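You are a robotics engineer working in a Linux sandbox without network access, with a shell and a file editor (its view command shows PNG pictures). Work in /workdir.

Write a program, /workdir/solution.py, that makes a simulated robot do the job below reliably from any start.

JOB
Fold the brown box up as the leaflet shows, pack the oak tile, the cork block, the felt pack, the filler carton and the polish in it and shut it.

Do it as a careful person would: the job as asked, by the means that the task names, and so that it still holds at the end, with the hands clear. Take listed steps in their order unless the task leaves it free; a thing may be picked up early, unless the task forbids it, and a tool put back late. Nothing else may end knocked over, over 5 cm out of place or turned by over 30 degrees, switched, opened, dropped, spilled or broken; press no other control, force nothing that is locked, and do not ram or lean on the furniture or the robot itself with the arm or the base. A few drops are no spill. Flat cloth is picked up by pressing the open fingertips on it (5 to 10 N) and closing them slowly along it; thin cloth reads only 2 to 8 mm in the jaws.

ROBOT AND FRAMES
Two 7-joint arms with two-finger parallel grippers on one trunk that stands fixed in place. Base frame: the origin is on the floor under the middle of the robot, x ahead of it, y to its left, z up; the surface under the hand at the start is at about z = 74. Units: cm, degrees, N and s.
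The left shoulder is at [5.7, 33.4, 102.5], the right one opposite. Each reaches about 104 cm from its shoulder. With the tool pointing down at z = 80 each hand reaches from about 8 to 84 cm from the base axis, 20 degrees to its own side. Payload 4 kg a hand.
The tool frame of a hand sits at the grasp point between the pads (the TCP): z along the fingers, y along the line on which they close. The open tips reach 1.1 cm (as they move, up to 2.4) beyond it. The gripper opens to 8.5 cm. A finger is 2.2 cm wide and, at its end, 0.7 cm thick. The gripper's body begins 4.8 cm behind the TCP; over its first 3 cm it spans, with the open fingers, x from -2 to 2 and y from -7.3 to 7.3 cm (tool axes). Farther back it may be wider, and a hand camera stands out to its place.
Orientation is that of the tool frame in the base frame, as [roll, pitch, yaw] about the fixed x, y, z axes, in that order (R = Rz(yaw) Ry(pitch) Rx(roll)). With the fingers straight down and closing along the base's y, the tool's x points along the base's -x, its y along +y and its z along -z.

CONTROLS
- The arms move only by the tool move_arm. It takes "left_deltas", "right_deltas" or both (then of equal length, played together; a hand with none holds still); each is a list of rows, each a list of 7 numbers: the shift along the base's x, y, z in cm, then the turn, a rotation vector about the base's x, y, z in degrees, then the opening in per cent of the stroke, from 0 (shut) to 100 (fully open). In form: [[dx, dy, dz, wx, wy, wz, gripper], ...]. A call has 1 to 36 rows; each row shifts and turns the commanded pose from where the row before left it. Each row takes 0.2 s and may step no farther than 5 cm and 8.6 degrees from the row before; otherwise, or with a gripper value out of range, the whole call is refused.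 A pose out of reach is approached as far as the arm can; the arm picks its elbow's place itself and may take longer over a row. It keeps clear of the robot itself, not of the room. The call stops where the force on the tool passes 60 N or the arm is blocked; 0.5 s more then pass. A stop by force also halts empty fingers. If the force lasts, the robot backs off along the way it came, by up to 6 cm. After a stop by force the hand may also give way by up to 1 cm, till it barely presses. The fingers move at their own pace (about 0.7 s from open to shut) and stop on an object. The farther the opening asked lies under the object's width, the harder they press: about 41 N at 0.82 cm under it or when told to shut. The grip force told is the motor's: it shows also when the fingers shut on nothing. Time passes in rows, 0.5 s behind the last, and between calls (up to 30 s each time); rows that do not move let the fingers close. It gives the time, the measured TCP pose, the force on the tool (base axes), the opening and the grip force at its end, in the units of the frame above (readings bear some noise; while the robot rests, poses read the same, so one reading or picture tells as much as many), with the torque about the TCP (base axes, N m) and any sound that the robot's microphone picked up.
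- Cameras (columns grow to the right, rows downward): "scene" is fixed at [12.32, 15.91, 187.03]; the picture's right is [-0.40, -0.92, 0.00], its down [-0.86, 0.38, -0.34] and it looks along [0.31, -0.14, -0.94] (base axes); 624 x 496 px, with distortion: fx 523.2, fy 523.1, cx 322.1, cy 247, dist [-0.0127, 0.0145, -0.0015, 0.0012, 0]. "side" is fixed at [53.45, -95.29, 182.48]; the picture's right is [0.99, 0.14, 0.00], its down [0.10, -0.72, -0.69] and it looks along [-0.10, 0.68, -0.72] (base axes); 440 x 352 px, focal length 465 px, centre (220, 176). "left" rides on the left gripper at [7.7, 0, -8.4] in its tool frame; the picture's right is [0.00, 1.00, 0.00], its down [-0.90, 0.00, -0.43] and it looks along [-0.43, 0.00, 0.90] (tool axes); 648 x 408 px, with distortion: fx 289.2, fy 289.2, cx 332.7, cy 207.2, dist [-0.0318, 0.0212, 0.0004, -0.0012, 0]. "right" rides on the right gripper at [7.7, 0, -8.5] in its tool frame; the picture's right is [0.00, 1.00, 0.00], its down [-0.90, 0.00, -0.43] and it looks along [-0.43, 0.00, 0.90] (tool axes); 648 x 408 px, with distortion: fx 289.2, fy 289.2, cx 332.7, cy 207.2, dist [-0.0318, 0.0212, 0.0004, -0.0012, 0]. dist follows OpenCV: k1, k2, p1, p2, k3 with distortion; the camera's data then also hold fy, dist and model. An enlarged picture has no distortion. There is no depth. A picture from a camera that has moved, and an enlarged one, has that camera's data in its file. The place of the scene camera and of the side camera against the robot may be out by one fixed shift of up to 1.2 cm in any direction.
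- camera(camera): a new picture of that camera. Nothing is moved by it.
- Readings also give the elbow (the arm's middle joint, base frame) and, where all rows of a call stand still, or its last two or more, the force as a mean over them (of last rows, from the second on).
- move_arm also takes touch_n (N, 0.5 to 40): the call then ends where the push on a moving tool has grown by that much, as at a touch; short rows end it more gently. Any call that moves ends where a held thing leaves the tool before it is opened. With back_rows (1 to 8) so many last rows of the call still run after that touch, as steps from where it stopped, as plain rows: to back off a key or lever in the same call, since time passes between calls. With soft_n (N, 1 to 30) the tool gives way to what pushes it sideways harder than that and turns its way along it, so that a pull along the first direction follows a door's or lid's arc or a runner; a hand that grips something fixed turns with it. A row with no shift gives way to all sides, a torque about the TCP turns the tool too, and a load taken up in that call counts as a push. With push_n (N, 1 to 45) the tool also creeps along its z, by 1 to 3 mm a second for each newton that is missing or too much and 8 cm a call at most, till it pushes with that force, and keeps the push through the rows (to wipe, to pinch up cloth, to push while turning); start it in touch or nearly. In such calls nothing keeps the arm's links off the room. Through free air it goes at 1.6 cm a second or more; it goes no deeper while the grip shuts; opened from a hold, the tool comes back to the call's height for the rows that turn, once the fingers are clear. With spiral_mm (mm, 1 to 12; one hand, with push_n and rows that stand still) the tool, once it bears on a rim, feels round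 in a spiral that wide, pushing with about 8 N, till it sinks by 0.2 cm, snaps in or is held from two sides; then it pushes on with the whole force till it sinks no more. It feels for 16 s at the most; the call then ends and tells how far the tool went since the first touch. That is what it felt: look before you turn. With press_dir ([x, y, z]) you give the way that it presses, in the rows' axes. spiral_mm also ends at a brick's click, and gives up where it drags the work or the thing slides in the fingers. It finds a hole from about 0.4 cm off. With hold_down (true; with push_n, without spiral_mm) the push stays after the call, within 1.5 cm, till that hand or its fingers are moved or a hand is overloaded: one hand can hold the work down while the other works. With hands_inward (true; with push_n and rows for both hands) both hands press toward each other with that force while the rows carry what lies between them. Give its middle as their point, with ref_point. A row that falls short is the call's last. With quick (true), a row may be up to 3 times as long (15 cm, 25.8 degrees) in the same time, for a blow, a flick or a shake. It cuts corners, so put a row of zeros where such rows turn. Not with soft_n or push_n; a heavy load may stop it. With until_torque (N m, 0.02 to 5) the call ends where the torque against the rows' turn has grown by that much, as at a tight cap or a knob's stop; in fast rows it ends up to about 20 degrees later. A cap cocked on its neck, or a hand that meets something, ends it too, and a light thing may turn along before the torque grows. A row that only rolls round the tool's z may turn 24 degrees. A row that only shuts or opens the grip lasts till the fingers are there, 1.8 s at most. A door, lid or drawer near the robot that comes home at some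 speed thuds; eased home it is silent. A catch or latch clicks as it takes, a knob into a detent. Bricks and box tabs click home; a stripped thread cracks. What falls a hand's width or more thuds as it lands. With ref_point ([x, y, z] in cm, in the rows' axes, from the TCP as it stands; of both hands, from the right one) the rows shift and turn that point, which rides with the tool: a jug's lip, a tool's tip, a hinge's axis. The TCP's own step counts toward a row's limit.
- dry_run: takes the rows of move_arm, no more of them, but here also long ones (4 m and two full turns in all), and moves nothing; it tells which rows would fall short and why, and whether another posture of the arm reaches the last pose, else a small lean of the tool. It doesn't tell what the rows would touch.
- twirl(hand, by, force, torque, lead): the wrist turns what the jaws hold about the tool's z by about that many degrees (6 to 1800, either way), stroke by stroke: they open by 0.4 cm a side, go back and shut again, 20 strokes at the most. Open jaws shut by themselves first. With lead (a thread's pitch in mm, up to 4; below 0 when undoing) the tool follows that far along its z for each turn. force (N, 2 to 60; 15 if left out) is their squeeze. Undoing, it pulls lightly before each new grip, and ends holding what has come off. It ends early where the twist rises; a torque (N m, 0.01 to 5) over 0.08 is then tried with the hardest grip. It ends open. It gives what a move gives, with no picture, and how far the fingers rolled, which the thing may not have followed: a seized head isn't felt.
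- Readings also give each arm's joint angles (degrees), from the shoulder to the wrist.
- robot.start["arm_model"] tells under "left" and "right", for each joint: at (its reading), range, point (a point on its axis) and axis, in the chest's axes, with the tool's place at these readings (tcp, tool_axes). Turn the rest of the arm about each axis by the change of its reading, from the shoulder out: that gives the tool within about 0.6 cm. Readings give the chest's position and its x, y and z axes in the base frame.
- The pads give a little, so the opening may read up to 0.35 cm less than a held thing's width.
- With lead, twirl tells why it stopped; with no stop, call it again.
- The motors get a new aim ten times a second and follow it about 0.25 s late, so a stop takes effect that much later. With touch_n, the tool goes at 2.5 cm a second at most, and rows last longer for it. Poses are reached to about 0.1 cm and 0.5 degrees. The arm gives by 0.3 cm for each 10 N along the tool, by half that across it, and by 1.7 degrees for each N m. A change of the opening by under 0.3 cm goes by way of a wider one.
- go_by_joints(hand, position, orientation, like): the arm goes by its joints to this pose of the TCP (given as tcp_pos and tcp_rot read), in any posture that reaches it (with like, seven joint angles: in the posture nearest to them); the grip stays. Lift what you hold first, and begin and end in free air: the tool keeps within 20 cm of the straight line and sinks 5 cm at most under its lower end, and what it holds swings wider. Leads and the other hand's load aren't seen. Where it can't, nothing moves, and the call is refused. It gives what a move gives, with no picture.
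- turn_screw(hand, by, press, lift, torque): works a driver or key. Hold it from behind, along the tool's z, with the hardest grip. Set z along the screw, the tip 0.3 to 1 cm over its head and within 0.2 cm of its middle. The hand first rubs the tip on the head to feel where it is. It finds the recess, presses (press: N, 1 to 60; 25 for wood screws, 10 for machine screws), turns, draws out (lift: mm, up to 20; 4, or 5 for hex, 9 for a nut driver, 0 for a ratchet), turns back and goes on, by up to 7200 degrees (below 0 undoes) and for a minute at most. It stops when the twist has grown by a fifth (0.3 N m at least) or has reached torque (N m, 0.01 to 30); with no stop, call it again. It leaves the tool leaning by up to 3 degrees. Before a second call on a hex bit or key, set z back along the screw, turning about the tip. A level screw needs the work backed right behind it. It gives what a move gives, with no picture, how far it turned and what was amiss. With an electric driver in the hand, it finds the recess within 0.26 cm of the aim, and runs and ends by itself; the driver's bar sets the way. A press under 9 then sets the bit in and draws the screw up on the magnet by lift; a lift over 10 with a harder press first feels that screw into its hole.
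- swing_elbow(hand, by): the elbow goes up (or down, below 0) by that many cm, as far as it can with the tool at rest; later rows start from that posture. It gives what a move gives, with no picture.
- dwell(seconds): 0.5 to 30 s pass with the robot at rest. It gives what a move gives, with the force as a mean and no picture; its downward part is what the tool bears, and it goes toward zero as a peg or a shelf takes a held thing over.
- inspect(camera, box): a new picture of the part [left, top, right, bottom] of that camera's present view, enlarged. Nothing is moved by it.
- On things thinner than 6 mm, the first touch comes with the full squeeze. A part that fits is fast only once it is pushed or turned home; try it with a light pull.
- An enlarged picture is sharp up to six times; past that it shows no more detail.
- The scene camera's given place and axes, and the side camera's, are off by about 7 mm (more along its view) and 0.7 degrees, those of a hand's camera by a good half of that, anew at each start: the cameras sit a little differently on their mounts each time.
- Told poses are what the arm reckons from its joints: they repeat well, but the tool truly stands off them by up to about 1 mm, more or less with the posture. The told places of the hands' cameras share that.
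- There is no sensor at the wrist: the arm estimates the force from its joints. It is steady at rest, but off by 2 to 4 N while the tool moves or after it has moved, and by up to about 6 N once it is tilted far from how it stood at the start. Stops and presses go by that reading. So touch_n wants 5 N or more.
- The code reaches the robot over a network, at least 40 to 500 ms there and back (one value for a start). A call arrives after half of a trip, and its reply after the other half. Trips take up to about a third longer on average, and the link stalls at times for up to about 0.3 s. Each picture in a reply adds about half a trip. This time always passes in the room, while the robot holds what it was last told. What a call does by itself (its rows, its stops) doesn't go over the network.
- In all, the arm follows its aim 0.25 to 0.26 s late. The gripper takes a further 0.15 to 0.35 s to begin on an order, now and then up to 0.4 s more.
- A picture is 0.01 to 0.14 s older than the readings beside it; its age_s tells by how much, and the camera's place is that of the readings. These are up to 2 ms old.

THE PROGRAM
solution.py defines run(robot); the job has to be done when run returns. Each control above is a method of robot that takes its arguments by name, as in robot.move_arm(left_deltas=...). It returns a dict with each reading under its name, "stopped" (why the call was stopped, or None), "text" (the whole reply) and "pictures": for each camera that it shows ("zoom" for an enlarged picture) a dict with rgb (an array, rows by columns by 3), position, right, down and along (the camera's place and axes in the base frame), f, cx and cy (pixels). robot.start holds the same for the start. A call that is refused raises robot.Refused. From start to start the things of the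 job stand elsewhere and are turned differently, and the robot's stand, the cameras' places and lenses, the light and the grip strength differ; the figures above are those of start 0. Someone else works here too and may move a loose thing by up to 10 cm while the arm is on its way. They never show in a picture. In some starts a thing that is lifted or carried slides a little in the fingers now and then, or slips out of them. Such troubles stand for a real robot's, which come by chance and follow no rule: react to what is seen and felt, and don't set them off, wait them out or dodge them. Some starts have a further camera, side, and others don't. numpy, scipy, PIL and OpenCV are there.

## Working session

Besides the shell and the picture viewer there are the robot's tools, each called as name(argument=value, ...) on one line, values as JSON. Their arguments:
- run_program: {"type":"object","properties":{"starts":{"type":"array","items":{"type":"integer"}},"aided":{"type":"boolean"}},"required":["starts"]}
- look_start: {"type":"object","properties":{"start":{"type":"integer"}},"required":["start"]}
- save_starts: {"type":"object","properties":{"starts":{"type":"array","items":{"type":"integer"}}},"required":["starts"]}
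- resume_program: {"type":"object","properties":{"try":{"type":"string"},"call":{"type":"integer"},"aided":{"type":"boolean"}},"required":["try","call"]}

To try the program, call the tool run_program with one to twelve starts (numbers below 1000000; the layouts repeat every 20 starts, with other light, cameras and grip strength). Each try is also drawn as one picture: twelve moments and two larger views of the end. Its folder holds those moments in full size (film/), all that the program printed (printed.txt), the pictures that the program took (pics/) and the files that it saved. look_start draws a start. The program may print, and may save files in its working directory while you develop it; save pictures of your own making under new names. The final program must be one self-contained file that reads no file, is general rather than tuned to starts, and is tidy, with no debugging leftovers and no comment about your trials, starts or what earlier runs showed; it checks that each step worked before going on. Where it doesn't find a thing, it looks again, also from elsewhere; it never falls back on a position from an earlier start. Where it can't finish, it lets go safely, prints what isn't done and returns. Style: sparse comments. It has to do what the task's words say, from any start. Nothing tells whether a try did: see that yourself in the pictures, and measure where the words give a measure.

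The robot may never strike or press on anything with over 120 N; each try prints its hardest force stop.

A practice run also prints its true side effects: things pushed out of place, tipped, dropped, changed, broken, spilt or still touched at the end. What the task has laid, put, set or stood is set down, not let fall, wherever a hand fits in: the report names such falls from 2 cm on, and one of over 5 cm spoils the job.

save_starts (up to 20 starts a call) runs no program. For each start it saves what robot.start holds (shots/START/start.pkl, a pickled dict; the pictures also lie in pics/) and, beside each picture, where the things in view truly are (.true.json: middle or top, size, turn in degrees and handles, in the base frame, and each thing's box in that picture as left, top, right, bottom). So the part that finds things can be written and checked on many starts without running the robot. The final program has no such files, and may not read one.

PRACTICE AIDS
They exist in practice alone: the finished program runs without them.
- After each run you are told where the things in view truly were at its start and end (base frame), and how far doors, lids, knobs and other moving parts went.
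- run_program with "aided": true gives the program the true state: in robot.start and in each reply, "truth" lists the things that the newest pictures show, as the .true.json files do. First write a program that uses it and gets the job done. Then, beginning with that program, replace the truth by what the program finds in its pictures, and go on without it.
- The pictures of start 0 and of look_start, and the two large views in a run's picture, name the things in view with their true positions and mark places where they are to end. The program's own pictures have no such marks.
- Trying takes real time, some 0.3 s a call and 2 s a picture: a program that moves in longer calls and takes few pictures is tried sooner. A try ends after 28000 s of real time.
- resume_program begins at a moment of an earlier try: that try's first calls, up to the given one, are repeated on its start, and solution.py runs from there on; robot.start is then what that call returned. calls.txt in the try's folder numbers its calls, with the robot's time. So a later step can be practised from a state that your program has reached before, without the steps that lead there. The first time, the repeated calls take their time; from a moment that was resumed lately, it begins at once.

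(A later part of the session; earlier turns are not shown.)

```bash
cd /workdir && cat lib.py
```

```text
import itertools

import cv2
import numpy as np
from scipy.optimize import least_squares
from scipy.spatial.transform import Rotation as Rot

HANDS = ('left', 'right')
OTHER = {'left': 'right', 'right': 'left'}
OUTWARD = {'left': 1.0, 'right': -1.0}
U, V, UP = np.eye(3)

TIP = 2.4
TIP_TO_WRIST = 33.4
UPPER_ARM, FOREARM = 42.1, 31.4
REACH = 71.0
SWIVEL = 32.0
JOINT_STIFFNESS, TOOL_STIFFNESS = 1000.0, 30.0
PAD = np.array([[x, y, 0.0] for x in (-1.1, 1.1) for y in (-0.72, 0.72)])
# Spheres round the shut hand: place from the finger tips in tool axes, and radius.
HAND_SHAPE = np.array([[0, 0, -1.3, 1.4], [0, 0, -3.5, 1.9], [0, 1.6, -6, 2.2], [0, -1.6, -6, 2.2], [0, 4, -9, 2.5],
                       [0, -4, -9, 2.5], [0, 0, -11, 4], [7.7, 0, -11.5, 2.6], [0, 0, -16, 4.4], [5.5, 2.8, -18.5, 2.8],
                       [5.5, -2.8, -18.5, 2.8], [0, 0, -22, 4.6], [0, 0, -28, 4.8], [0, 0, -33.4, 5.8]])


class Trouble(Exception):
    pass


def turn(vec):
    return Rot.from_rotvec(np.asarray(vec, float), degrees=True).as_matrix()


def rotvec(R):
    return Rot.from_matrix(R).as_rotvec(degrees=True)


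def unit(v):
    return np.asarray(v, float) / np.linalg.norm(v)


def rotvec_between(a, b):
    axis = np.cross(a, b)
    size = np.linalg.norm(axis)
    return axis * np.degrees(np.arctan2(size, a @ b)) / max(size, 1e-12)


def cos(deg):
    return np.cos(np.radians(deg))


def sin(deg):
    return np.sin(np.radians(deg))


def heading(deg):
    return np.array([cos(deg), sin(deg), 0.0])


def bearing(v):
    return np.degrees(np.arctan2(v[1], v[0]))


def attitude(cam, lean=(0.0, 0.0)):
    """Fingers down, the camera toward the heading cam, the wrist leaning by the level vector lean (degrees)."""
    x = heading(cam)
    return turn([-lean[1], lean[0], 0]) @ np.column_stack([x, np.cross(x, UP), -UP])


class Arm:
    def __init__(self, model, chest, axes):
        axes = np.array(axes, float).T
        self.at = np.array(model['at'], float)
        self.lo, self.hi = np.array(model['range'], float).T
        self.point = np.array(model['point']) @ axes.T + chest
        self.axis = np.array([unit(axes @ a) for a in model['axis']])
        self.tcp = axes @ model['tcp'] + chest
        self.tool = Rot.from_matrix(axes @ np.array(model['tool_axes']).T).as_matrix()
        self.shoulder = np.append(self.point[0][:2], self.point[1][2])
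        self.side = np.sign(self.shoulder[1])

    def forward(self, q):
        R, t = np.eye(3), np.zeros(3)
        points, axes = [], []
        for a, c, step in zip(self.axis, self.point, turn(self.axis * (q - self.at)[:, None])):
            points.append(R @ c + t)
            axes.append(R @ a)
            t = t + R @ (c - step @ c)
            R = R @ step
        return R @ self.tcp + t, R @ self.tool, np.array(points), np.array(axes)

    def compliance(self, q):
        """How far the finger tips give, in cm per newton."""
        p, R, points, axes = self.forward(q)
        J = np.cross(axes, p + TIP * R[:, 2] - points)[:4]
        return J.T @ J / (100 * JOINT_STIFFNESS) + np.eye(3) / TOOL_STIFFNESS

    def elbow_axes(self, wrist):
        line = unit(wrist - self.shoulder)
        out = unit([-line[1], line[0], 0])
        return line, np.cross(line, out), self.side * out

    def swivel(self, q):
        """The elbow's angle round the line from shoulder to wrist: 0 is up, outward is positive."""
        points = self.forward(q)[2]
        _, up, out = self.elbow_axes(points[5])
        return bearing([(points[3] - self.shoulder) @ up, (points[3] - self.shoulder) @ out])

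    def sketch(self, tip, R, swivel=SWIVEL):
        """Stretch, wrist bend, wrist roll and enclosing spheres of the arm at a pose."""
        z = R[:, 2]
        wrist = tip - TIP_TO_WRIST * z
        stretch = np.linalg.norm(wrist - self.shoulder)
        line, up, out = self.elbow_axes(wrist)
        along = min((stretch ** 2 + UPPER_ARM ** 2 - FOREARM ** 2) / (2 * stretch), UPPER_ARM)
        elbow = self.shoulder + along * line + np.sqrt(UPPER_ARM ** 2 - along ** 2) * (cos(swivel) * up + sin(swivel) * out)
        fore = unit(wrist - elbow)
        bend = np.degrees(np.arccos(np.clip(fore @ z, -1, 1)))
        roll = -bearing(fore @ R)
        links = [elbow + s * (end - elbow) for end in (wrist, self.shoulder) for s in (0.0, 0.25, 0.5, 0.75)]
        centres = np.vstack([tip + HAND_SHAPE[:, :3] @ R.T, links])
        return stretch, bend, roll, np.column_stack([centres, np.append(HAND_SHAPE[:, 3], [5.8] * len(links))])

    def solve(self, p, R, swivel, q):
        q = np.array(q, float)
        for _ in range(60):
            t, T, points, axes = self.forward(q)
            err = np.append(p - t, 20 * np.radians(rotvec(R @ T.T)))
            now = self.swivel(q)
            if np.linalg.norm(err) < 0.1 and abs(swivel - now) < 2:
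                q = (q + 180) % 360 - 180
                return q if np.all((q > self.lo) & (q < self.hi)) else None
            J = np.vstack([np.cross(axes, t - points).T, 20 * axes.T])
            dq = np.degrees(J.T @ np.linalg.solve(J @ J.T + 0.5 * np.eye(6), err))
            null = np.linalg.svd(J)[2][-1]
            slope = self.swivel(q + null) - now
            dq += null * np.clip((swivel - now) * slope / (slope ** 2 + 0.002), -15, 15)
            q += dq * min(1.0, 35 / np.abs(dq).max())
        return None


def gap(a, b):
    return (np.linalg.norm(a[:, None, :3] - b[None, :, :3], axis=2) - a[:, None, 3] - b[None, :, 3]).min()


class Rig:
    """Both hands, moved by the point of their shut finger tips in the frame of the box."""

    def __init__(self, robot):
        self.robot = robot
        self.last = start = robot.start
        self.arm = {h: Arm(start['arm_model'][h], np.array(start['chest position']), start['chest axes']) for h in HANDS}
        self.aim = {h: self.measured(h) for h in HANDS}
        self.grip = {h: 100.0 for h in HANDS}
        self.origin = np.array([0.0, 0.0, 74.0])
        self.axes = np.eye(3)
        self.heard = ''

    def measured(self, hand):
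        return (np.array(self.last[hand + '_tcp_pos'], float),
                Rot.from_euler('xyz', self.last[hand + '_tcp_rot'], degrees=True).as_matrix())

    def joints(self, hand):
        return np.array(self.last[hand + '_joint angles'], float)

    def to_base(self, p):
        return self.origin + np.asarray(p, float) @ self.axes.T

    def to_box(self, p):
        return (np.asarray(p, float) - self.origin) @ self.axes

    def tip(self, hand):
        p, R = self.measured(hand)
        return self.to_box(p + TIP * R[:, 2])

    def aimed(self, hand):
        p, R = self.aim[hand]
        return self.to_box(p + TIP * R[:, 2])

    def att(self, hand):
        return self.axes.T @ self.aim[hand][1]

    def force(self, hand):
        return np.array(self.last[hand + '_wrist_force'], float) @ self.axes

    def give(self, hand):
        return self.axes.T @ self.arm[hand].compliance(self.joints(hand)) @ self.axes

    def sketch(self, hand, tip, A):
        return self.arm[hand].sketch(self.to_base(tip), self.axes @ A)

    def move(self, ways, step=3.0, rest=0, **options):
        """Runs each hand through its waypoints (tip, attitude, opening), of which the last two may be left out."""
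        rows = {h: [] for h in ways}
        now = {h: self.aim[h] + (self.grip[h],) for h in ways}
        for i in range(max(map(len, ways.values())) + rest):
            legs, n = {}, 1
            for h, way in ways.items():
                point = way[min(i, len(way) - 1)]
                tip, A, grip = ((point if isinstance(point, tuple) else (point,)) + (None, None))[:3]
                p0, R0, grip0 = now[h]
                R = R0 if A is None else self.axes @ A
                now[h] = (self.to_base(tip) - TIP * R[:, 2], R, grip0 if grip is None else float(grip))
                shift, spin = now[h][0] - p0, rotvec(R @ R0.T)
                rolls = np.linalg.norm(shift) + np.linalg.norm(np.cross(spin, R[:, 2])) < 1e-6
                n = max(n, int(np.ceil(max(np.linalg.norm(shift) / step, np.linalg.norm(spin) / (23.0 if rolls else 8.0)))))
                legs[h] = np.append(shift, spin)
            for h in ways:
                rows[h] += [(legs[h] / n).round(6).tolist() + [now[h][2]]] * n
        for k in range(0, len(rows[next(iter(ways))]), 36):
            part = {h: rows[h][k:k + 36] for h in ways}
            self.last = self.robot.move_arm(**{h + '_deltas': part[h] for h in ways}, **options)
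            self.grip.update({h: part[h][-1][6] for h in ways})
            if self.last['stopped'] or any('out of reach' in key for key in self.last):
                self.aim.update({h: self.measured(h) for h in (HANDS if self.last['stopped'] else ways)})
                return False
        self.aim.update({h: now[h][:2] for h in ways})
        return True

    def set_elbow(self, hand, swivel=SWIVEL):
        """Swings the elbow round in stages, so that the tool hardly leaves its place."""
        arm, (p, R) = self.arm[hand], self.aim[hand]
        angles = Rot.from_matrix(R).as_euler('xyz', degrees=True)
        now = arm.swivel(self.joints(hand))
        for stage in np.linspace(now, swivel, int(abs(swivel - now) / 36) + 2)[1:]:
            like = arm.solve(p, R, stage, self.joints(hand))
            if like is None:
                continue
            try:
                self.last = self.robot.go_by_joints(hand=hand, position=p.tolist(), orientation=angles.tolist(), like=like.tolist())
            except self.robot.Refused:
                return
```

```bash
cd /workdir && cat job.py
```

```text
CARD = 0.3
SIDE_U, WALL_V, EAR_V, WALL = 10.15, 10.66, 10.32, 4.9
INNER_EDGE = 20.9
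LID_V, FLAP_V, WING_U = 15.55, 35.85, 9.7
LID, WING, FLAP = 20.3, 4.1, 3.95
CRUISE = 9.0
FINGER = 0.72


def leading_point(A, way):
    """The lowest point of the pads' edge that leads when they go that way."""
    corners = PAD @ A.T
    a, b = corners[np.argsort(corners @ way)[2:]]
    share = np.clip(0.5 + (a[2] - b[2]) / 0.3, 0, 1)
    return a + share * (b - a)


def sole(A):
    return (PAD @ A.T)[:, 2].min()


def shortening(opening):
    """How far the finger tips draw back from their shut place at that opening."""
    return 5.69 - np.sqrt(5.715 ** 2 - (opening / 2 - 0.55) ** 2)


class Job(Rig):
    def __init__(self, robot):
        super().__init__(robot)
        self.holding = None
        self.leaflet = None

    def strain(self, hand, points, A):
        """How ill an attitude suits these tip places (0 is well), and the arm's spheres at each."""
        cost, shapes = 0.0, []
        for p in points:
            stretch, bend, roll, shape = self.sketch(hand, p, A)
            cost = max(cost, 30 * max(0, stretch - REACH) + max(0, stretch - 66) + 3 * max(0, abs(roll) - 148)
                       + 5 * max(0, bend - 108) + 3 * max(0, 22 - bend) + 25 * max(0, 2.0 - self.leaflet_gap(shape)))
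            shapes.append(shape)
        return cost, np.vstack(shapes)

    def leaflet_gap(self, shape):
        if self.leaflet is None:
            return np.inf
        return gap(shape, self.leaflet)

    def roll_to(self, hand, tip, A):
        """The turn about the tool's z from the present attitude to A, the way that the wrist can go."""
        now = self.att(hand)
        upright = turn(rotvec_between(now[:, 2], A[:, 2])) @ now
        roll = bearing(A[:, 0] @ upright)
        wanted = self.sketch(hand, tip, A)[2] - self.joints(hand)[6] * OUTWARD[hand]
        return roll + 360 * round((wanted - roll) / 360)

    def rank(self, hand, options):
        ranked = []
        for cost, points, A, tag in options:
            strain, shape = self.strain(hand, points, A)
            ranked.append((cost + strain + 0.03 * abs(self.roll_to(hand, points[0], A)), points, A, tag, shape))
        return sorted(ranked, key=lambda r: r[0])

    def plan_pair(self, works, hold_spots):
        """Picks a working hand's way from works, and where and how the other hand holds the card down meanwhile."""
        best = (np.inf,)
        for hand, options in works.items():
            holder = OTHER[hand]
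            holds = {}
            for cost, points, A, tag, shape in self.rank(hand, options)[:12]:
                if cost > best[0]:
                    break
                if tag not in holds:
                    leans = [np.array([a, OUTWARD[holder] * b]) for a in (-24, -16, -8, 0, 8) for b in (0, 8, 16, 24, 30)]
                    holds[tag] = self.rank(holder, [(extra + 0.015 * lean @ lean, [np.array(spot, float)], attitude(cam, lean), None)
                                                    for extra, spot in hold_spots(holder, tag)
                                                    for cam in (0, 90, 180, 270) for lean in leans])
                for more, spots, B, _, other in holds[tag]:
                    if cost + more > best[0]:
                        break
                    total = cost + more + 15 * max(0, 3.0 - gap(shape, other))
                    if total < best[0]:
                        best = (total, hand, A, tag, spots[0], B)
        self.note('plan', best)
        return best[1:]

    def rise(self, hands=HANDS, height=CRUISE):
        ways = {h: [self.tip(h), np.append(self.tip(h)[:2], height)] for h in hands if self.aimed(h)[2] < height - 0.5}
        if ways:
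            self.move(ways, step=4.0)
        for h in hands:
            if np.linalg.norm(self.tip(h) - self.aimed(h)) > 0.5:
                self.aim[h] = self.measured(h)

    def travel(self, goals, height=CRUISE):
        """Takes hands over the work to their goals (tip, attitude, opening), apart from each other while they turn."""
        self.rise(list(goals), height)
        begin = {h: (self.aimed(h), self.att(h)) for h in HANDS}
        rolls = {h: self.roll_to(h, *goals[h][:2]) for h in goals}
        turns = int(np.ceil(max(map(abs, rolls.values())) / 46 - 0.3))
        for apart in (0, 6, 12, 20):
            ways = {}
            for h, (tip, A, grip) in goals.items():
                p, A0 = begin[h]
                via = p + OUTWARD[h] * apart * V
                over = np.append(tip[:2], max(tip[2], height))
                A1 = A0 @ turn(rolls[h] * UP) if turns else A0
                ways[h] = [(via, A0, grip)] + [(via, A0 @ turn(rolls[h] * (k + 1) / turns * UP)) for k in range(turns)]
                ways[h] += [(via + s * (over - via), turn(s * rotvec(A @ A1.T)) @ A1) for s in (1 / 3, 2 / 3, 1)] + [(tip, A)]
            count = len(next(iter(ways.values())))
            least = min(gap(*[self.sketch(h, *(ways[h][i][:2] if h in ways else begin[h]))[3] for h in HANDS]) for i in range(1, count - 2))
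            if least > 2.5:
                break
        arrived = self.move(ways, step=4.5)
        for h in goals:
            if not arrived or abs(self.arm[h].swivel(self.joints(h)) - SWIVEL) > 14:
                self.note('elbow', h, self.arm[h].swivel(self.joints(h)))
                self.set_elbow(h)
        return arrived

    def reach(self, goals, height=CRUISE):
        for _ in range(3):
            if self.travel(goals, height):
                return
        raise Trouble('a hand cannot get to its place')

    def press_point(self, hand, spot, push):
        return np.append(spot[:2], CARD - sole(self.att(hand))) + self.give(hand) @ push

    def press_on(self, hand, goal, way, most):
        """Makes up for the arm's give until the tips are level with the goal along that way."""
        for _ in range(4):
            short = (goal - self.tip(hand)) @ way
            if short < 0.07 or -self.force(hand) @ way > most:
                break
            self.move({hand: [self.aimed(hand) + min(1.2 * short, 0.6) * way]})

    def wait(self, until):
        if until - self.last['time_s'] > 0.5:
            self.last = self.robot.dwell(seconds=until - self.last['time_s'])

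    def take_places(self, hand, start, A, spot, B, grip=0):
        self.reach({hand: (np.append(start[:2], CRUISE), A, grip), OTHER[hand]: (np.append(spot[:2], CRUISE), B, 0)})

    def lift_edge(self, hand, spot, hinge, out, width, angle, push, heave):
        """Presses the finger tips against a flat panel's edge and takes it up by friction."""
        A, holder = self.att(hand), OTHER[hand]
        lead = leading_point(A, -out)
        lead[2] = sole(A)
        edge = hinge + width * out - lead
        self.move({hand: [edge + 0.7 * out + 0.8 * UP], holder: [self.press_point(holder, spot, np.zeros(3)) + 0.8 * UP]})
        C = self.give(hand)
        self.move({hand: [edge + 0.7 * out - 0.15 * UP], holder: [self.press_point(holder, spot, -2 * UP),
                                                                  self.press_point(holder, spot, 0.45 * push * out - 40 * UP)]}, step=0.8)
        self.say('down')
        self.move({hand: [edge - 0.1 * UP - 0.2 * out, edge - 0.1 * out - C @ (push * out)]}, step=0.7, rest=1)
        self.say('in')
        arc = []
        for a in np.degrees(np.append([0.1, 0.3], np.arange(0.6, np.radians(angle) * width + 0.25, 0.5)) / width):
            ray, normal = cos(a) * out + sin(a) * UP, cos(a) * UP - sin(a) * out
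            arc.append(hinge + (width - 0.1) * ray - lead + C @ (heave * min(1, a / 6) * normal - push * ray))
        self.move({hand: arc}, rest=1)
        self.say('lift')

    def carry_point(self, hand, C, hinge, out, width, angle, below, push=0.0, heave=0.0):
        """The tip's place while a panel at that angle lies on the side of the fingers, below cm over their end."""
        A = self.att(hand)
        ray, normal = cos(angle) * out + sin(angle) * UP, cos(angle) * UP - sin(angle) * out
        shank = -A[:, 2]
        shank = unit((shank @ out) * out + shank[2] * UP)
        rim = hinge + CARD / 2 * (UP - normal) + width * ray
        return rim - below * (shank if shank @ normal > 0 else ray) - leading_point(A, -out) + C @ (heave * normal - push * ray)

    def fold_panel(self, name, hinges, out, width, angle, seconds, hold_spots, hands=HANDS):
        """Lifts a flat panel and bends it past upright, so that it stays up when it has sprung back."""
        along = np.cross(UP, out)
        works = {h: [(extra + 0.6 * abs(inward) + 0.03 * inward ** 2 + 0.02 * side ** 2,
                      [hinge + (width + 1.8) * out, hinge + (width + 1.8) * out + 7 * UP, hinge + out + 3.5 * UP, hinge - 2 * out + UP],
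                      attitude(bearing(out) + flip, side * along - inward * out), i)
                     for i, (extra, hinge) in enumerate(hinges) for flip in (0, 180)
                     for inward in (0, 4, 8, 12, 16, 20) for side in (-22, -15, -8, 0, 8, 15, 22)] for h in hands}
        hand, A, i, spot, B = self.plan_pair(works, lambda holder, i: hold_spots(holder, hinges[i][1]))
        hinge = hinges[i][1]
        self.take_places(hand, hinge + (width + 1.8) * out, A, spot, B)
        self.lift_edge(hand, spot, hinge, out, width, 48, 15, 5)
        C = self.give(hand)

        def at(a, *forces):
            return self.carry_point(hand, C, hinge, out, width, a, 1.1, *forces)
        low = np.append((at(16) + 0.5 * out)[:2], 0.2 - sole(A))
        way = [self.tip(hand), at(45) + 0.9 * out + UP, low + 1.5 * UP + 0.3 * out, low]
        way += [at(a, np.interp(a, [45, 90], [6, 0]), np.interp(a, [20, 35, 130], [1, 5, 7])) for a in np.linspace(21, angle, 10)]
        self.move({hand: way}, step=1.8)
        self.say('fold', [hand])
        until = self.last['time_s'] + seconds
        self.press_on(hand, at(angle), cos(angle) * UP - sin(angle) * out, 32)
        self.wait(until)
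        self.say('fold', [hand])
        self.move({hand: [at(a) for a in np.linspace(angle, 0.5 * angle, 5)[1:]]})
        self.say('rel', [])

    def hold_down(self, holder, spot, push, others=None):
        self.move({holder: [self.press_point(holder, spot, np.zeros(3)) + 0.8 * UP], **(others or {})})
        self.move({holder: [self.press_point(holder, spot, -2 * UP), self.press_point(holder, spot, push)]}, step=0.8)

    def fold_ears(self, end):
        """Sweeps both ears at one end round their creases, into the box."""
        hand = 'left' if end > 0 else 'right'
        points = [np.array([side * u, end * v, 3.0]) for side in (1, -1) for u, v in ((15.5, 13.0), (8.0, 4.0))]
        leans = [np.array([a, end * b]) for a in (-24, -20, -16, -12, -8, -4, 0) for b in (8, 16, 24)]
        works = {hand: [(0.01 * lean @ lean + 2 * max(0, -lean[0] - 0.5 * abs(lean[1])), points, attitude(cam, lean), 0)
                        for cam in (0, 90, 180, 270) for lean in leans]}
        _, A, _, spot, B = self.plan_pair(works, lambda *_: [(0, [0, -end * 7.0, 0])])
        for side in (1, -1):
            way = []
            for a in np.linspace(-25, 162, 12):
                ray, normal = cos(a) * end * V - sin(a) * side * U, -sin(a) * end * V - cos(a) * side * U
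                # The rising finger keeps the ear's lower edge off the card beneath.
                hinge = np.array([side * (SIDE_U + 0.3), end * EAR_V, np.interp(a, [5, 70, 100, 160], [1.8, 3.3, 3.3, 2.7])])
                stout = max((PAD @ A.T @ normal).max(), 1.4 * abs(A[:, 1] @ normal)) + abs(A[:, 2] @ normal)
                way.append(hinge + 4.3 * ray - (stout + CARD / 2) * normal + A[:, 2])
            way[0] = np.array([side * (15.8 + 4 * max(0, side * A[0, 2])), end * 12.4, way[0][2]])
            if side > 0:
                self.take_places(hand, way[0], A, spot, B)
                self.hold_down(OTHER[hand], spot, -28 * UP, {hand: [way[0]]})
            else:
                self.move({hand: [np.append(way[0][:2], 8.0), way[0]]})
            self.move({hand: way}, rest=14)
            self.say('ear', [hand])
            off = way[-1] + 3.2 * ray
            self.move({hand: [off, np.append(off[:2], 8.0)]})
            self.say('rel', [])

    def fold_sides(self):
        for side in (-1, 1):
            hinges = [(0.3 * abs(v), np.array([side * SIDE_U, v, 0.0])) for v in (-7, 0, 7)]
            self.fold_panel('side', hinges, side * U, WALL, 154, 7,
                            lambda holder, hinge: [(0, [-side * 5.0, np.clip(hinge[1] + 2 * OUTWARD[holder], -8, 8), 0])])

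    def raise_front(self):
        """Raises the front wall and bends the inner wall over the ears."""
        hinge = np.array([0, -WALL_V, 0.0])
        points = [np.array([0, v, z]) for v, z in ((-23, 0), (-12, 9), (-8, 5))]
        works = {'right': [(0.02 * side ** 2, points, attitude(cam, [side, 0]), 0) for cam in (90, 270) for side in (-15, -8, 0)]}
        hand, A, _, spot, B = self.plan_pair(works, lambda *_: [(0, [0, 7.0, 0])])
        self.take_places(hand, points[0], A, spot, B)
        self.lift_edge(hand, spot, hinge, -V, INNER_EDGE - WALL_V, 33, 11, 2.5)
        self.wait(self.last['time_s'] + 2.5)
        lead = leading_point(A, V)

        def tip(wall, curl, reach=4.2):
            top = hinge + CARD / 2 * UP + WALL * (sin(wall) * UP - cos(wall) * V)
            ray = sin(wall + curl) * UP - cos(wall + curl) * V
            touch = top + (5.3 * ray - 1.2 * UP if wall + curl < 90 else reach * ray) - CARD / 2 * np.cross(ray, U)
            return touch - (lead if wall + curl <= 180 else leading_point(A, -V))
        low = np.array([-lead[0], -INNER_EDGE - 1.7, 0.05 - sole(A)])
        self.move({hand: [self.tip(hand), self.tip(hand) - 1.5 * V + UP, low + 4 * UP, low + 0.5 * UP, low]})
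        self.say('rel')
        self.checkpoint('lifted')
        stages = (8, 22), (20, 36), (35, 40), (52, 42), (68, 46), (78, 58), (83, 75), (86, 93, 5.6), (88, 107, 3.6), (88, 125, 3.6)
        self.move({hand: [low + 1.0 * V] + [tip(*stage) for stage in stages]}, step=0.9, rest=15)
        self.say('over')
        self.robot.inspect(camera='side', box=[170,100,330,230])
        self.rise([hand], 12)
        self.say('rel')
        self.robot.inspect(camera='side', box=[170,100,330,230]); self.robot.camera(camera='right')

    def lock_front(self):
        """Comes down astride the front wall and pinches the inner wall against it, so that the tabs click home."""
        points = [np.array([0, v, z]) for v, z in ((-18, 8), (-9, 2))]
        works = {'right': [(0.02 * side ** 2, points, attitude(cam, [side, 0]), 0) for cam in (0, 180) for side in (-15, -8, 0)]}
        hand, A, _, spot, B = self.plan_pair(works, lambda *_: [(0, [0, 7.0, 0])])

        def inner_pad(v, z, opening):
            return np.array([0, v - opening / 2, z - sole(A) - shortening(opening)]), A, opening / 0.085
        self.reach({hand: inner_pad(-16, 12, 5.8)}, 12)
        self.move({hand: [inner_pad(v, z, 5.8) for v, z in ((-16, 7.8), (-12.7, 7.8), (-9.9, 7.9), (-8.2, 6.8), (-7.2, 5.2), (-7.2, 3.0))]}, step=1.2)
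        self.say('down')
        self.move({hand: [inner_pad(-7.4, 2.0, 4.0)] * 3 + [inner_pad(-8.2, 1.0, 2.8)] * 3}, step=0.8)
        self.say('low', [hand])
        for pull in (0.0, 0.5, 1.0, 1.5):
            self.move({hand: [inner_pad(-10.3 - pull, 1.1 + 0.5 * pull, 0)]}, rest=3)
            self.say('pinch %.2f %.0f' % (self.last['right_width'], self.last['right_gripper_force']), [hand])
            if self.last[hand + '_width'] < 1.25:
                break
        self.move({hand: [inner_pad(-8.8, 1.0, 3.0)]}, rest=3)
        top = np.array([0, -10.2, WALL + CARD - sole(A)])
        self.move({hand: [inner_pad(-8.8, 7, 3.0), (top + 1.5 * UP, A, 0)]}, rest=2)
        self.move({hand: [top, top - self.give(hand) @ (25 * UP)]}, step=0.8, rest=8)
        self.say('seat')
        self.rise([hand])
        self.say('rel')

    def fold_wing(self, side, angle, seconds):
        hinges = [(0.3 * abs(v - 27), np.array([side * WING_U, v, 0.0])) for v in (22.5, 27, 31.5)]
        self.fold_panel('wing', hinges, side * U, WING, angle, seconds,
                        lambda holder, hinge: [(0, [-side * 4.5, np.clip(hinge[1] + 2 * OUTWARD[holder], 19, 31), 0])])

    def fold_flap(self, angle, seconds):
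        hinges = [(0.3 * abs(u), np.array([u, FLAP_V, 0.0])) for u in (-5, 0, 5)]
        self.fold_panel('flap', hinges, V, FLAP, angle, seconds, lambda holder, hinge: [(0, [0.5 * hinge[0], 18.0, 0])], ['left'])

    @staticmethod
    def chain_point(*links, face=CARD / 2):
        """A place on the outer face of the back wall, the lid or the flap; each link is (bend, length)."""
        point, total = WALL_V * V + CARD / 2 * UP, 0.0
        for bend, length in links:
            total += bend
            ray = cos(total) * V + sin(total) * UP
            point = point + length * ray
        return point + face * np.cross(ray, U)

    def raise_back(self):
        """Pinches the flap and draws the lid up taut, so that the back wall's crease takes the bend."""
        hand, holder = 'left', 'right'

        def pose(A, u, angle):
            lid = min(0.35 * angle, 13.0)
            A = turn(20 * angle / 105 * U) @ A
            crease = self.chain_point((angle - lid, WALL), (lid, LID), face=0)
            return crease + u * U - 1.4 * A[:, 2], A
        options = [(0.01 * side ** 2 + 0.1 * abs(u), attitude(cam, [side, 0]), u)
                   for cam in (0, 180) for side in (0, -8, -16, -24, -30) for u in (0, -5)]
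        _, A, u = min(options, key=lambda o: o[0] + max(self.strain(hand, [p], B)[0] for p, B in (pose(*o[1:], a) for a in (0, 60, 105))))
        B, spot = attitude(180, [0, -22]), np.array([0.5 * u, 0, 0])
        start = pose(A, u, 0)[0]
        self.note('grasp', A, u)
        self.take_places(hand, start, A, spot, B, 82)
        self.hold_down(holder, spot, -32 * UP, {hand: [start]})
        self.move({hand: [(start, A, grip) for grip in (60, 40, 20, 0)]}, rest=4)
        self.say('pinch %.2f' % self.last['left_width'])
        C, way = self.give(hand), []
        for angle in np.linspace(0, 105, 11):
            p, T = pose(A, u, angle)
            way.append((p + C @ (6 * unit((p - WALL_V * V) * [0, 1, 1])), T))
        self.move({hand: way}, step=2.0, rest=25)
        self.say('up')
        self.move({hand: [pose(A, u, angle) for angle in (92, 80, 68)]})
        p, T = pose(A, u, 66)
        self.move({hand: [(p, T, 70)] * 4 + [p - 5 * T[:, 2]]})
        self.say('rel', [hand])

    def lower_lid(self):
        A, B = attitude(90, [0, 35]), attitude(270, [0, -33])
        chain, lead = self.chain_point, leading_point(A, -V)
        self.reach({'right': (np.array([0, -11.0, 9]), B, 0)})
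        self.reach({'left': (np.array([0, 41.0, 22]), A, 0)}, 28)
        spot = np.array([0, -10.9, WALL + CARD - 0.2])
        self.move({'right': [spot + UP, spot, spot - self.give('right') @ (20 * UP)]}, step=1.0)
        self.say('hold')
        self.checkpoint('held')

    def lower_lid2(self):
        A = attitude(90, [0, 35])
        chain, lead, heel = self.chain_point, leading_point(A, -V), leading_point(A, V)
        way = [np.array([0, 41, 4.0])] + [chain((wall, WALL), (0, LID)) + 2.8 * A[:, 2] - lead for wall in (12, 24, 36, 48)]
        stages = (54, 6, 17.5), (72, 4, 16), (84, 6, 9), (92, 12, 7.5), (92, 25, 6.2), (92, 40, 5.2), (93, 55, 5.2)
        way += [chain((wall, WALL), (lid, s)) - lead for wall, lid, s in stages]
        self.move({'left': way}, step=2.0)
        self.say('low')
        B, p = attitude(270), self.tip('right')
        self.move({'right': [p, p + UP, np.array([0, -17, 7.0]), (np.array([0, -17.5, 5.8]), B)]})
        self.move({'left': [chain((92, WALL), (lid, 3.0)) - heel - self.give('left') @ (9 * UP) for lid in (62, 72)]}, step=0.5)
        self.say('lower')
        self.checkpoint('lowered')

    def tuck_flap(self):
        chain = self.chain_point
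        C, D = self.give('left'), self.give('right')
        rest, spot = self.aimed('left'), np.array([0, -10.2, WALL + CARD])
        self.move({'right': [np.array([0, -14.8, 5.8])]})
        for share in (0.33, 0.66, 1):
            self.move({'left': [rest - C @ (share * 7 * V)], 'right': [spot + 0.6 * UP - (1 - share) * 4.6 * V + D @ (share * 7 * V)]}, step=0.6)
            self.say('bend')
        self.move({'right': [spot + D @ (4 * V - 22 * UP)]}, step=0.6)
        self.say('hold')
        self.robot.inspect(camera='side', box=[170,100,330,230])
        self.checkpoint('bent')
        A = self.att('left')
        heel, p = leading_point(A, V), self.tip('left')
        self.move({'left': [p, p + 2 * UP, chain((90, WALL), (58, 14)) - heel]})
        self.say('off')
        for lid in (70, 74, 78, 82, 84):
            self.move({'left': [chain((92, WALL), (lid - 2, 14)) - heel - C @ (6 * UP)]}, step=0.8)
            self.say('press')
        self.checkpoint('tucked')
        p = self.tip('right')
        self.move({'right': [p, p + 0.5 * UP - 0.6 * V, p + UP - 3 * V]}, step=1.0)
        self.say('leave')
        self.move({'left': [chain((92, WALL), (89, 14.3)) - heel - C @ (4 * UP)]}, step=0.8, rest=30)
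        self.say('shut')
        self.rise(['left'])
        self.say('rel', [])
        self.wait(self.last['time_s'] + 10)
        self.say('later', [])
        self.robot.inspect(camera='side', box=[170,100,330,230])
```

```bash
cd /workdir && cat dev.py e1.py e2.py mk.py fake.py fk.py rep.py util.py last.py mont.py; cat my/t1.py
```

```text
# ---- development harness ----
import pickle, base64, traceback, time
class Spy:
    def __init__(self, robot):
        self.robot, self.start, self.Refused = robot, robot.start, robot.Refused
        self.n = CALL0; self.truth = robot.start.get('truth', []); self.log = []; self.shots = []
    def __getattr__(self, name):
        f = getattr(self.robot, name)
        def call(**kw):
            self.n += 1
            try: r = f(**kw)
            except self.Refused as e:
                print('REFUSED', self.n, name, str(e)[:200]); raise
            if 'truth' in r: self.truth = r['truth']
            for k, v in r.items():
                if 'out of reach' in k: print('SHORT', self.n, k[:5], v)
                if 'sound' in k or 'hear' in k or 'micro' in k: print('SOUND', self.n, k, v)
            if r.get('stopped'): print('STOP', self.n, r['stopped'][:110])
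            return r
        return call
SAVED = {}; HIDE = []
def checkpoint(g, name):
    SAVED[name] = (g.robot.n, pickle.dumps({k: v for k, v in g.__dict__.items() if k not in ('robot', 'last', 'arm')}))
    print(f'== checkpoint {name} call {g.robot.n}')
def restore(g):
    if STATE: g.__dict__.update(pickle.loads(base64.b64decode(STATE)))
def true_frame(self):
    b = {x['name']: x for x in self.robot.truth}['brown box']
    self.origin = np.array([b['centre'][0], b['centre'][1], 74.0])
    self.axes = turn([0, 0, b['yaw']])
def fmt(x):
    if isinstance(x, np.ndarray) and x.shape == (3, 3):
        w = rotvec_between(UP, -x[:, 2]); return f"A({bearing((turn(-w) @ x)[:, 0]):.0f};{w[1]:.0f},{-w[0]:.0f})"
    if isinstance(x, np.ndarray): return str(np.round(x, 2).tolist()).replace(' ', '')
    if isinstance(x, (tuple, list)): return '(' + ' '.join(map(fmt, x)) + ')'
    if isinstance(x, dict): return '{' + ' '.join(f'{k}:{fmt(v)}' for k, v in x.items()) + '}'
    if isinstance(x, float): return f'{x:.2f}'
    return str(x)
def say(self, tag='', hands=HANDS):
    self.robot.log.append(dict(tag=tag, n=self.robot.n, aim=dict(self.aim), o=self.origin, B=self.axes, **{k: v for k, v in self.last.items() if k not in ('pictures', 'text')}))
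    s = f"{tag} #{self.robot.n} t={self.last['time_s']:.0f} "
    for h in hands:
        s += f"{h[0]}:{fmt(self.tip(h))} e{fmt((self.tip(h) - self.aimed(h)).round(1))} F{np.round(self.force(h)).astype(int).tolist()} "
    for x in self.robot.truth:
        if x['name'] == 'brown box':
            s += f"box{fmt(self.to_box(x['centre']).round(1)[:2])},{x['yaw'] - bearing(self.axes[:, 0]):.1f}" + (f" TILT{x['tilt']}" if x['tilt'] else '')
        if 'now' in x and abs(x['now']) > 1.5 and not any(w in x['name'] for w in HIDE):
            s += ' ' + ''.join(w[0] for w in x['name'].split()[2:]) + f"={x['now']:.0f}"
    print(s.replace(', ', ','))
Rig.say = say; Rig.true_frame = true_frame
Rig.note = lambda self, *a: print(' '.join(map(fmt, a)))
Rig.checkpoint = checkpoint
_move = Rig.move
SLOW = [0]
def slow_move(self, ways, step=3.0, rest=0, **o):
    n = max(map(len, ways.values()))
    if n not in SLOW or len(ways) > 1: return _move(self, ways, step, rest, **o)
    for i in range(n):
        ok = _move(self, {h: [w[i]] for h, w in ways.items()}, step, rest if i == n - 1 else 0, **o)
        self.say(f' s{i}', list(ways))
        if not ok: return False
    return True
Rig.move = slow_move
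def run(robot):
    spy = Spy(robot)
    g = Job(spy); restore(g)
    try:
        trial(g, spy)
    finally:
        pickle.dump(SAVED, open('saved.pkl', 'wb')); pickle.dump(spy.log, open('log.pkl', 'wb'))
def raw(g, hand, d, w=None, spin=(0, 0, 0), rest=0, tag=''):
    if w is not None: g.grip[hand] = w / 0.085
    n = int(max(1, np.ceil(np.linalg.norm(d) / 1.5), np.ceil(np.linalg.norm(spin) / 6)))
    g.last = g.robot.move_arm(**{hand + '_deltas': [list(g.axes @ np.array(d, float) / n) + list(g.axes @ np.array(spin, float) / n) + [g.grip[hand]]] * n + [[0] * 6 + [g.grip[hand]]] * rest})
    print(f'#{g.robot.n}', tag, d, fmt(g.tip(hand)), np.round(g.force(hand)).astype(int).tolist(), g.last[hand + '_width'], g.last[hand + '_gripper_force'],
          ' '.join(''.join(w[0] for w in x['name'].split()[2:]) + f"={x['now']:.0f}" for x in g.robot.truth if abs(x.get('now', 0)) > 1.5 and 'ear' not in x['name']))
def trial(g,robot):
    g.true_frame(); Rig.say=lambda self,tag='',hands=HANDS: say(self,tag,hands) if tag in('rel','fold') else None
    g.fold_sides()
def trial(g,robot):
    g.true_frame(); HIDE[:]=['front','inner','top','side','ear','wing']
    g.lower_lid2(); g.tuck_flap()
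# usage: mk.py trial.py [run-prefix checkpoint]
import sys,glob,pickle,base64
state,n='',0
if len(sys.argv)>2:
    run=sorted(glob.glob(f'runs/{sys.argv[2]}*'))[-1]
    n,s=pickle.load(open(glob.glob(run+'/**/saved.pkl',recursive=True)[0],'rb'))[sys.argv[3]]
    state=base64.b64encode(s).decode(); print('resume',run,n)
open('solution.py','w').write(open('lib.py').read()+open('vis.py').read()+open('job.py').read()+f'\nSTATE={state!r}\nCALL0={n}\n'+open('dev.py').read()+open(sys.argv[1]).read())
compile(open('solution.py').read(),'solution.py','exec')
# kinematic stand-in for the robot: min-norm IK, no contacts
import pickle,numpy as np,sys
from util import truth
class Fake:
    class Refused(Exception): pass
    def __init__(s,S,start):
        s.S=S; s.start=pickle.load(open(f'shots/{start}/start.pkl','rb')); s.start['truth']=list(truth(start).values())
        st=s.start; s.t=0
        s.arm={h:S.Arm(st['arm_model'][h],np.array(st['chest position']),st['chest axes']) for h in S.HANDS}
        s.q={h:s.arm[h].at.copy() for h in S.HANDS}
        s.cmd={h:list(s.arm[h].forward(s.q[h])[:2]) for h in S.HANDS}; s.w={h:8.5 for h in S.HANDS}
    def reply(s,extra={}):
        S=s.S; r=dict(stopped=None,text='',time_s=s.t,truth=[x for x in s.start['truth']],pictures={},**extra)
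        for h in S.HANDS:
            p,R,_,_=s.arm[h].forward(s.q[h])
            r.update({h+'_tcp_pos':p,h+'_tcp_rot':S.Rot.from_matrix(R).as_euler('xyz',degrees=True),h+'_wrist_force':[0,0,0],h+'_joint angles':s.q[h].copy(),h+'_width':s.w[h]})
        return r
    def track(s,h):
        a=s.arm[h]; q=s.q[h]; p,R=s.cmd[h]
        for _ in range(30):
            t,T,pts,ax=a.forward(q); err=np.r_[p-t,20*np.radians(s.S.rotvec(R@T.T))]
            if np.linalg.norm(err)<0.01: break
            J=np.vstack([np.cross(ax,t-pts).T,20*ax.T])
            q=np.clip(q+np.degrees(J.T@np.linalg.solve(J@J.T+1*np.eye(6),err)),a.lo,a.hi)
        s.q[h]=q; return np.linalg.norm(err)
    def move_arm(s,**kw):
        hs=[h for h in s.S.HANDS if h+'_deltas' in kw]; extra={}
        for i in range(len(kw[hs[0]+'_deltas'])):
            s.t+=0.2
            for h in hs:
                r=kw[h+'_deltas'][i]; s.cmd[h]=[s.cmd[h][0]+r[:3],s.S.turn(r[3:6])@s.cmd[h][1]]; s.w[h]=r[6]*0.085
                e=s.track(h)
                if e>0.3: extra[h+' out of reach']=f'row {i} {e:.1f} {np.round(s.q[h])}'
            sh=[]
            for h in s.S.HANDS:
                p,R,_,_=s.arm[h].forward(s.q[h]); sh.append(s.arm[h].sketch(p+2.4*R[:,2],R,s.arm[h].swivel(s.q[h]))[3])
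            if s.S.gap(*sh)<1: print('   CLOSE',round(s.S.gap(*sh),1))
        if extra:
            for h in hs: s.cmd[h]=list(s.arm[h].forward(s.q[h])[:2])
        s.t+=0.65
        return s.reply(extra)
    def go_by_joints(s,hand,position,orientation,like):
        s.t+=1+np.abs(s.q[hand]-like).max()/18
        s.q[hand]=np.array(like); s.cmd[hand]=[np.array(position),s.S.Rot.from_euler('xyz',orientation,degrees=True).as_matrix()]; s.track(hand)
        return s.reply()
    def dwell(s,seconds): s.t+=seconds; return s.reply()
    def camera(s,camera): return {'pictures':{camera:s.start['pictures'][camera]}}
    def inspect(s,camera,box): return {'pictures':{'zoom':s.start['pictures'][camera]}}
if __name__=='__main__':
    import solution as S,time
    for st in sys.argv[1:]:
        t=time.time(); f=Fake(S,int(st)); g=S.Job(S.Spy(f)); 
        if len(sys.argv)>2: S.Rig.say=lambda *a,**k:None
        print('START',st); S.trial(g,g.robot); print('cpu',round(time.time()-t,1),'sim',round(f.t))
import sys,fake, solution as S
f=fake.Fake(S,int(sys.argv[1])); g=S.Job(S.Spy(f)); S.Rig.say=lambda *a,**k:None; S.trial(g,g.robot); print(f.t)
def rep(path,*pairs):
    s=open(path).read()
    for a,b in zip(pairs[::2],pairs[1::2]):
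        assert s.count(a)==1,(s.count(a),a)
        s=s.replace(a,b)
    open(path,'w').write(s)
import json,glob,numpy as np,cv2,pickle
from PIL import Image
def load(path):
    c=json.load(open(path[:-4]+'.json')); c['rgb']=np.array(Image.open(path).convert('RGB')); return c
def project(c,P):
    P=np.asarray(P,float)-np.array(c['position'])
    z=P@np.array(c['along']); x=P@np.array(c['right'])/z; y=P@np.array(c['down'])/z
    if c.get('dist') is not None:
        k1,k2,p1,p2,k3=c['dist']; r2=x*x+y*y; s=1+k1*r2+k2*r2*r2+k3*r2**3
        x,y=x*s+2*p1*x*y+p2*(r2+2*x*x), y*s+p1*(r2+2*y*y)+2*p2*x*y
    return np.stack([c['f']*x+c['cx'],c.get('fy',c['f'])*y+c['cy']],-1)
def rect(c,o,yaw,ur,vr,res,z=74.3):
    a=np.radians(yaw); ex=np.array([np.cos(a),np.sin(a),0]); ey=np.array([-np.sin(a),np.cos(a),0])
    U,V=np.meshgrid(np.arange(ur[1],ur[0],-res),np.arange(vr[1],vr[0],-res),indexing='ij')
    P=np.array([o[0],o[1],z])+U[...,None]*ex+V[...,None]*ey
    m=project(c,P).astype(np.float32)
    return cv2.remap(c['rgb'],m[...,0],m[...,1],cv2.INTER_LINEAR)
def truth(s):
    t={}
    for f in glob.glob(f'shots/{s}/pics/*.true.json'):
        for th in json.load(open(f))['things']: t[th['name']]=th
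    return t
# usage: last.py cols scale [slice a:b:c] [run prefix]  -> my/m.png from the latest run's pictures
import sys,glob,os
from mont import mont
if os.path.exists('my/m.png'): os.remove('my/m.png')
run=sorted(glob.glob('runs/'+(sys.argv[4] if len(sys.argv)>4 else '')+'*'))[-1]
fs=[f for f in sorted(glob.glob(run+'/pics/*.png')) if not os.path.basename(f).startswith('000')]
print(run,len(fs))
if len(sys.argv)>3:
    a=sys.argv[3]
    fs=fs[slice(*[int(x) if x else None for x in a.split(':')])] if ':' in a else [fs[int(x)] for x in a.split(',')]
mont(fs,'my/m.png',int(sys.argv[1]),float(sys.argv[2]))
import sys
from PIL import Image, ImageDraw
def mont(files,out,cols,scale=1.0):
    ims=[Image.open(f).convert('RGB') for f in files]
    w=max(i.width for i in ims);h=max(i.height for i in ims)
    rows=(len(ims)+cols-1)//cols
    im=Image.new('RGB',(w*cols,h*rows))
    d=ImageDraw.Draw(im)
    for k,i in enumerate(ims):
        im.paste(i,(w*(k%cols),h*(k//cols)))
        d.text((w*(k%cols)+3,h*(k//cols)+3),'/'.join(files[k].split('/')[-3:]).replace('pics/',''),fill=(255,255,0),font_size=14)
    if scale!=1: im=im.resize((int(im.width*scale),int(im.height*scale)),Image.LANCZOS)
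    im.save(out)
if __name__=='__main__':
    mont(sys.argv[4:],sys.argv[1],int(sys.argv[2]),float(sys.argv[3]))
import sys,time; sys.path.insert(0,'.')
exec(open('geo.py').read()+open('vis.py').read())
from util import truth,pickle,Image
np.set_printoptions(precision=2,suppress=True,linewidth=170)
acc=0;cnt=0; RES={}
for s in range(20):
    st=pickle.load(open(f'shots/{s}/start.pkl','rb')); b=truth(s)['brown box']; T=np.array(b['centre'][:2]+[b['yaw']])
    t=time.time(); off={c:np.zeros(6) for c in st['pictures']}; views=[View(c,p,off) for c,p in st['pictures'].items()]
    bends=dict.fromkeys(PANELS,0.0)
    p0=locate_box(views,[52,-5,0],bends,(22,35,45)); t1=time.time()
    p,_,d,n=fit_box(views,p0,bends,calibrate=True,spans=(2.5,1.2,.5,.25))
    print(s,p0-T,p-T,d[:3],n,off['left'],round(t1-t,1),round(time.time()-t1,1))
    RES[s]=(p,off)
    G=grid(np.arange(-17,17,.05),np.arange(-23,42,.05),[0.15]).reshape(680,1300,3)
    for v in views:
        if v.camera in HANDS:
            P=placed(G.reshape(-1,3),p).reshape(G.shape); w=v.read(cv2.dilate(v.card+v.table,np.ones((5,5))),P)
            acc=acc+w[...,None]*v.read(v.tint,P); cnt=cnt+w
m=acc/cnt[...,None]; np.save('my/avg.npy',m); pickle.dump(RES,open('my/res.pkl','wb'))
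```

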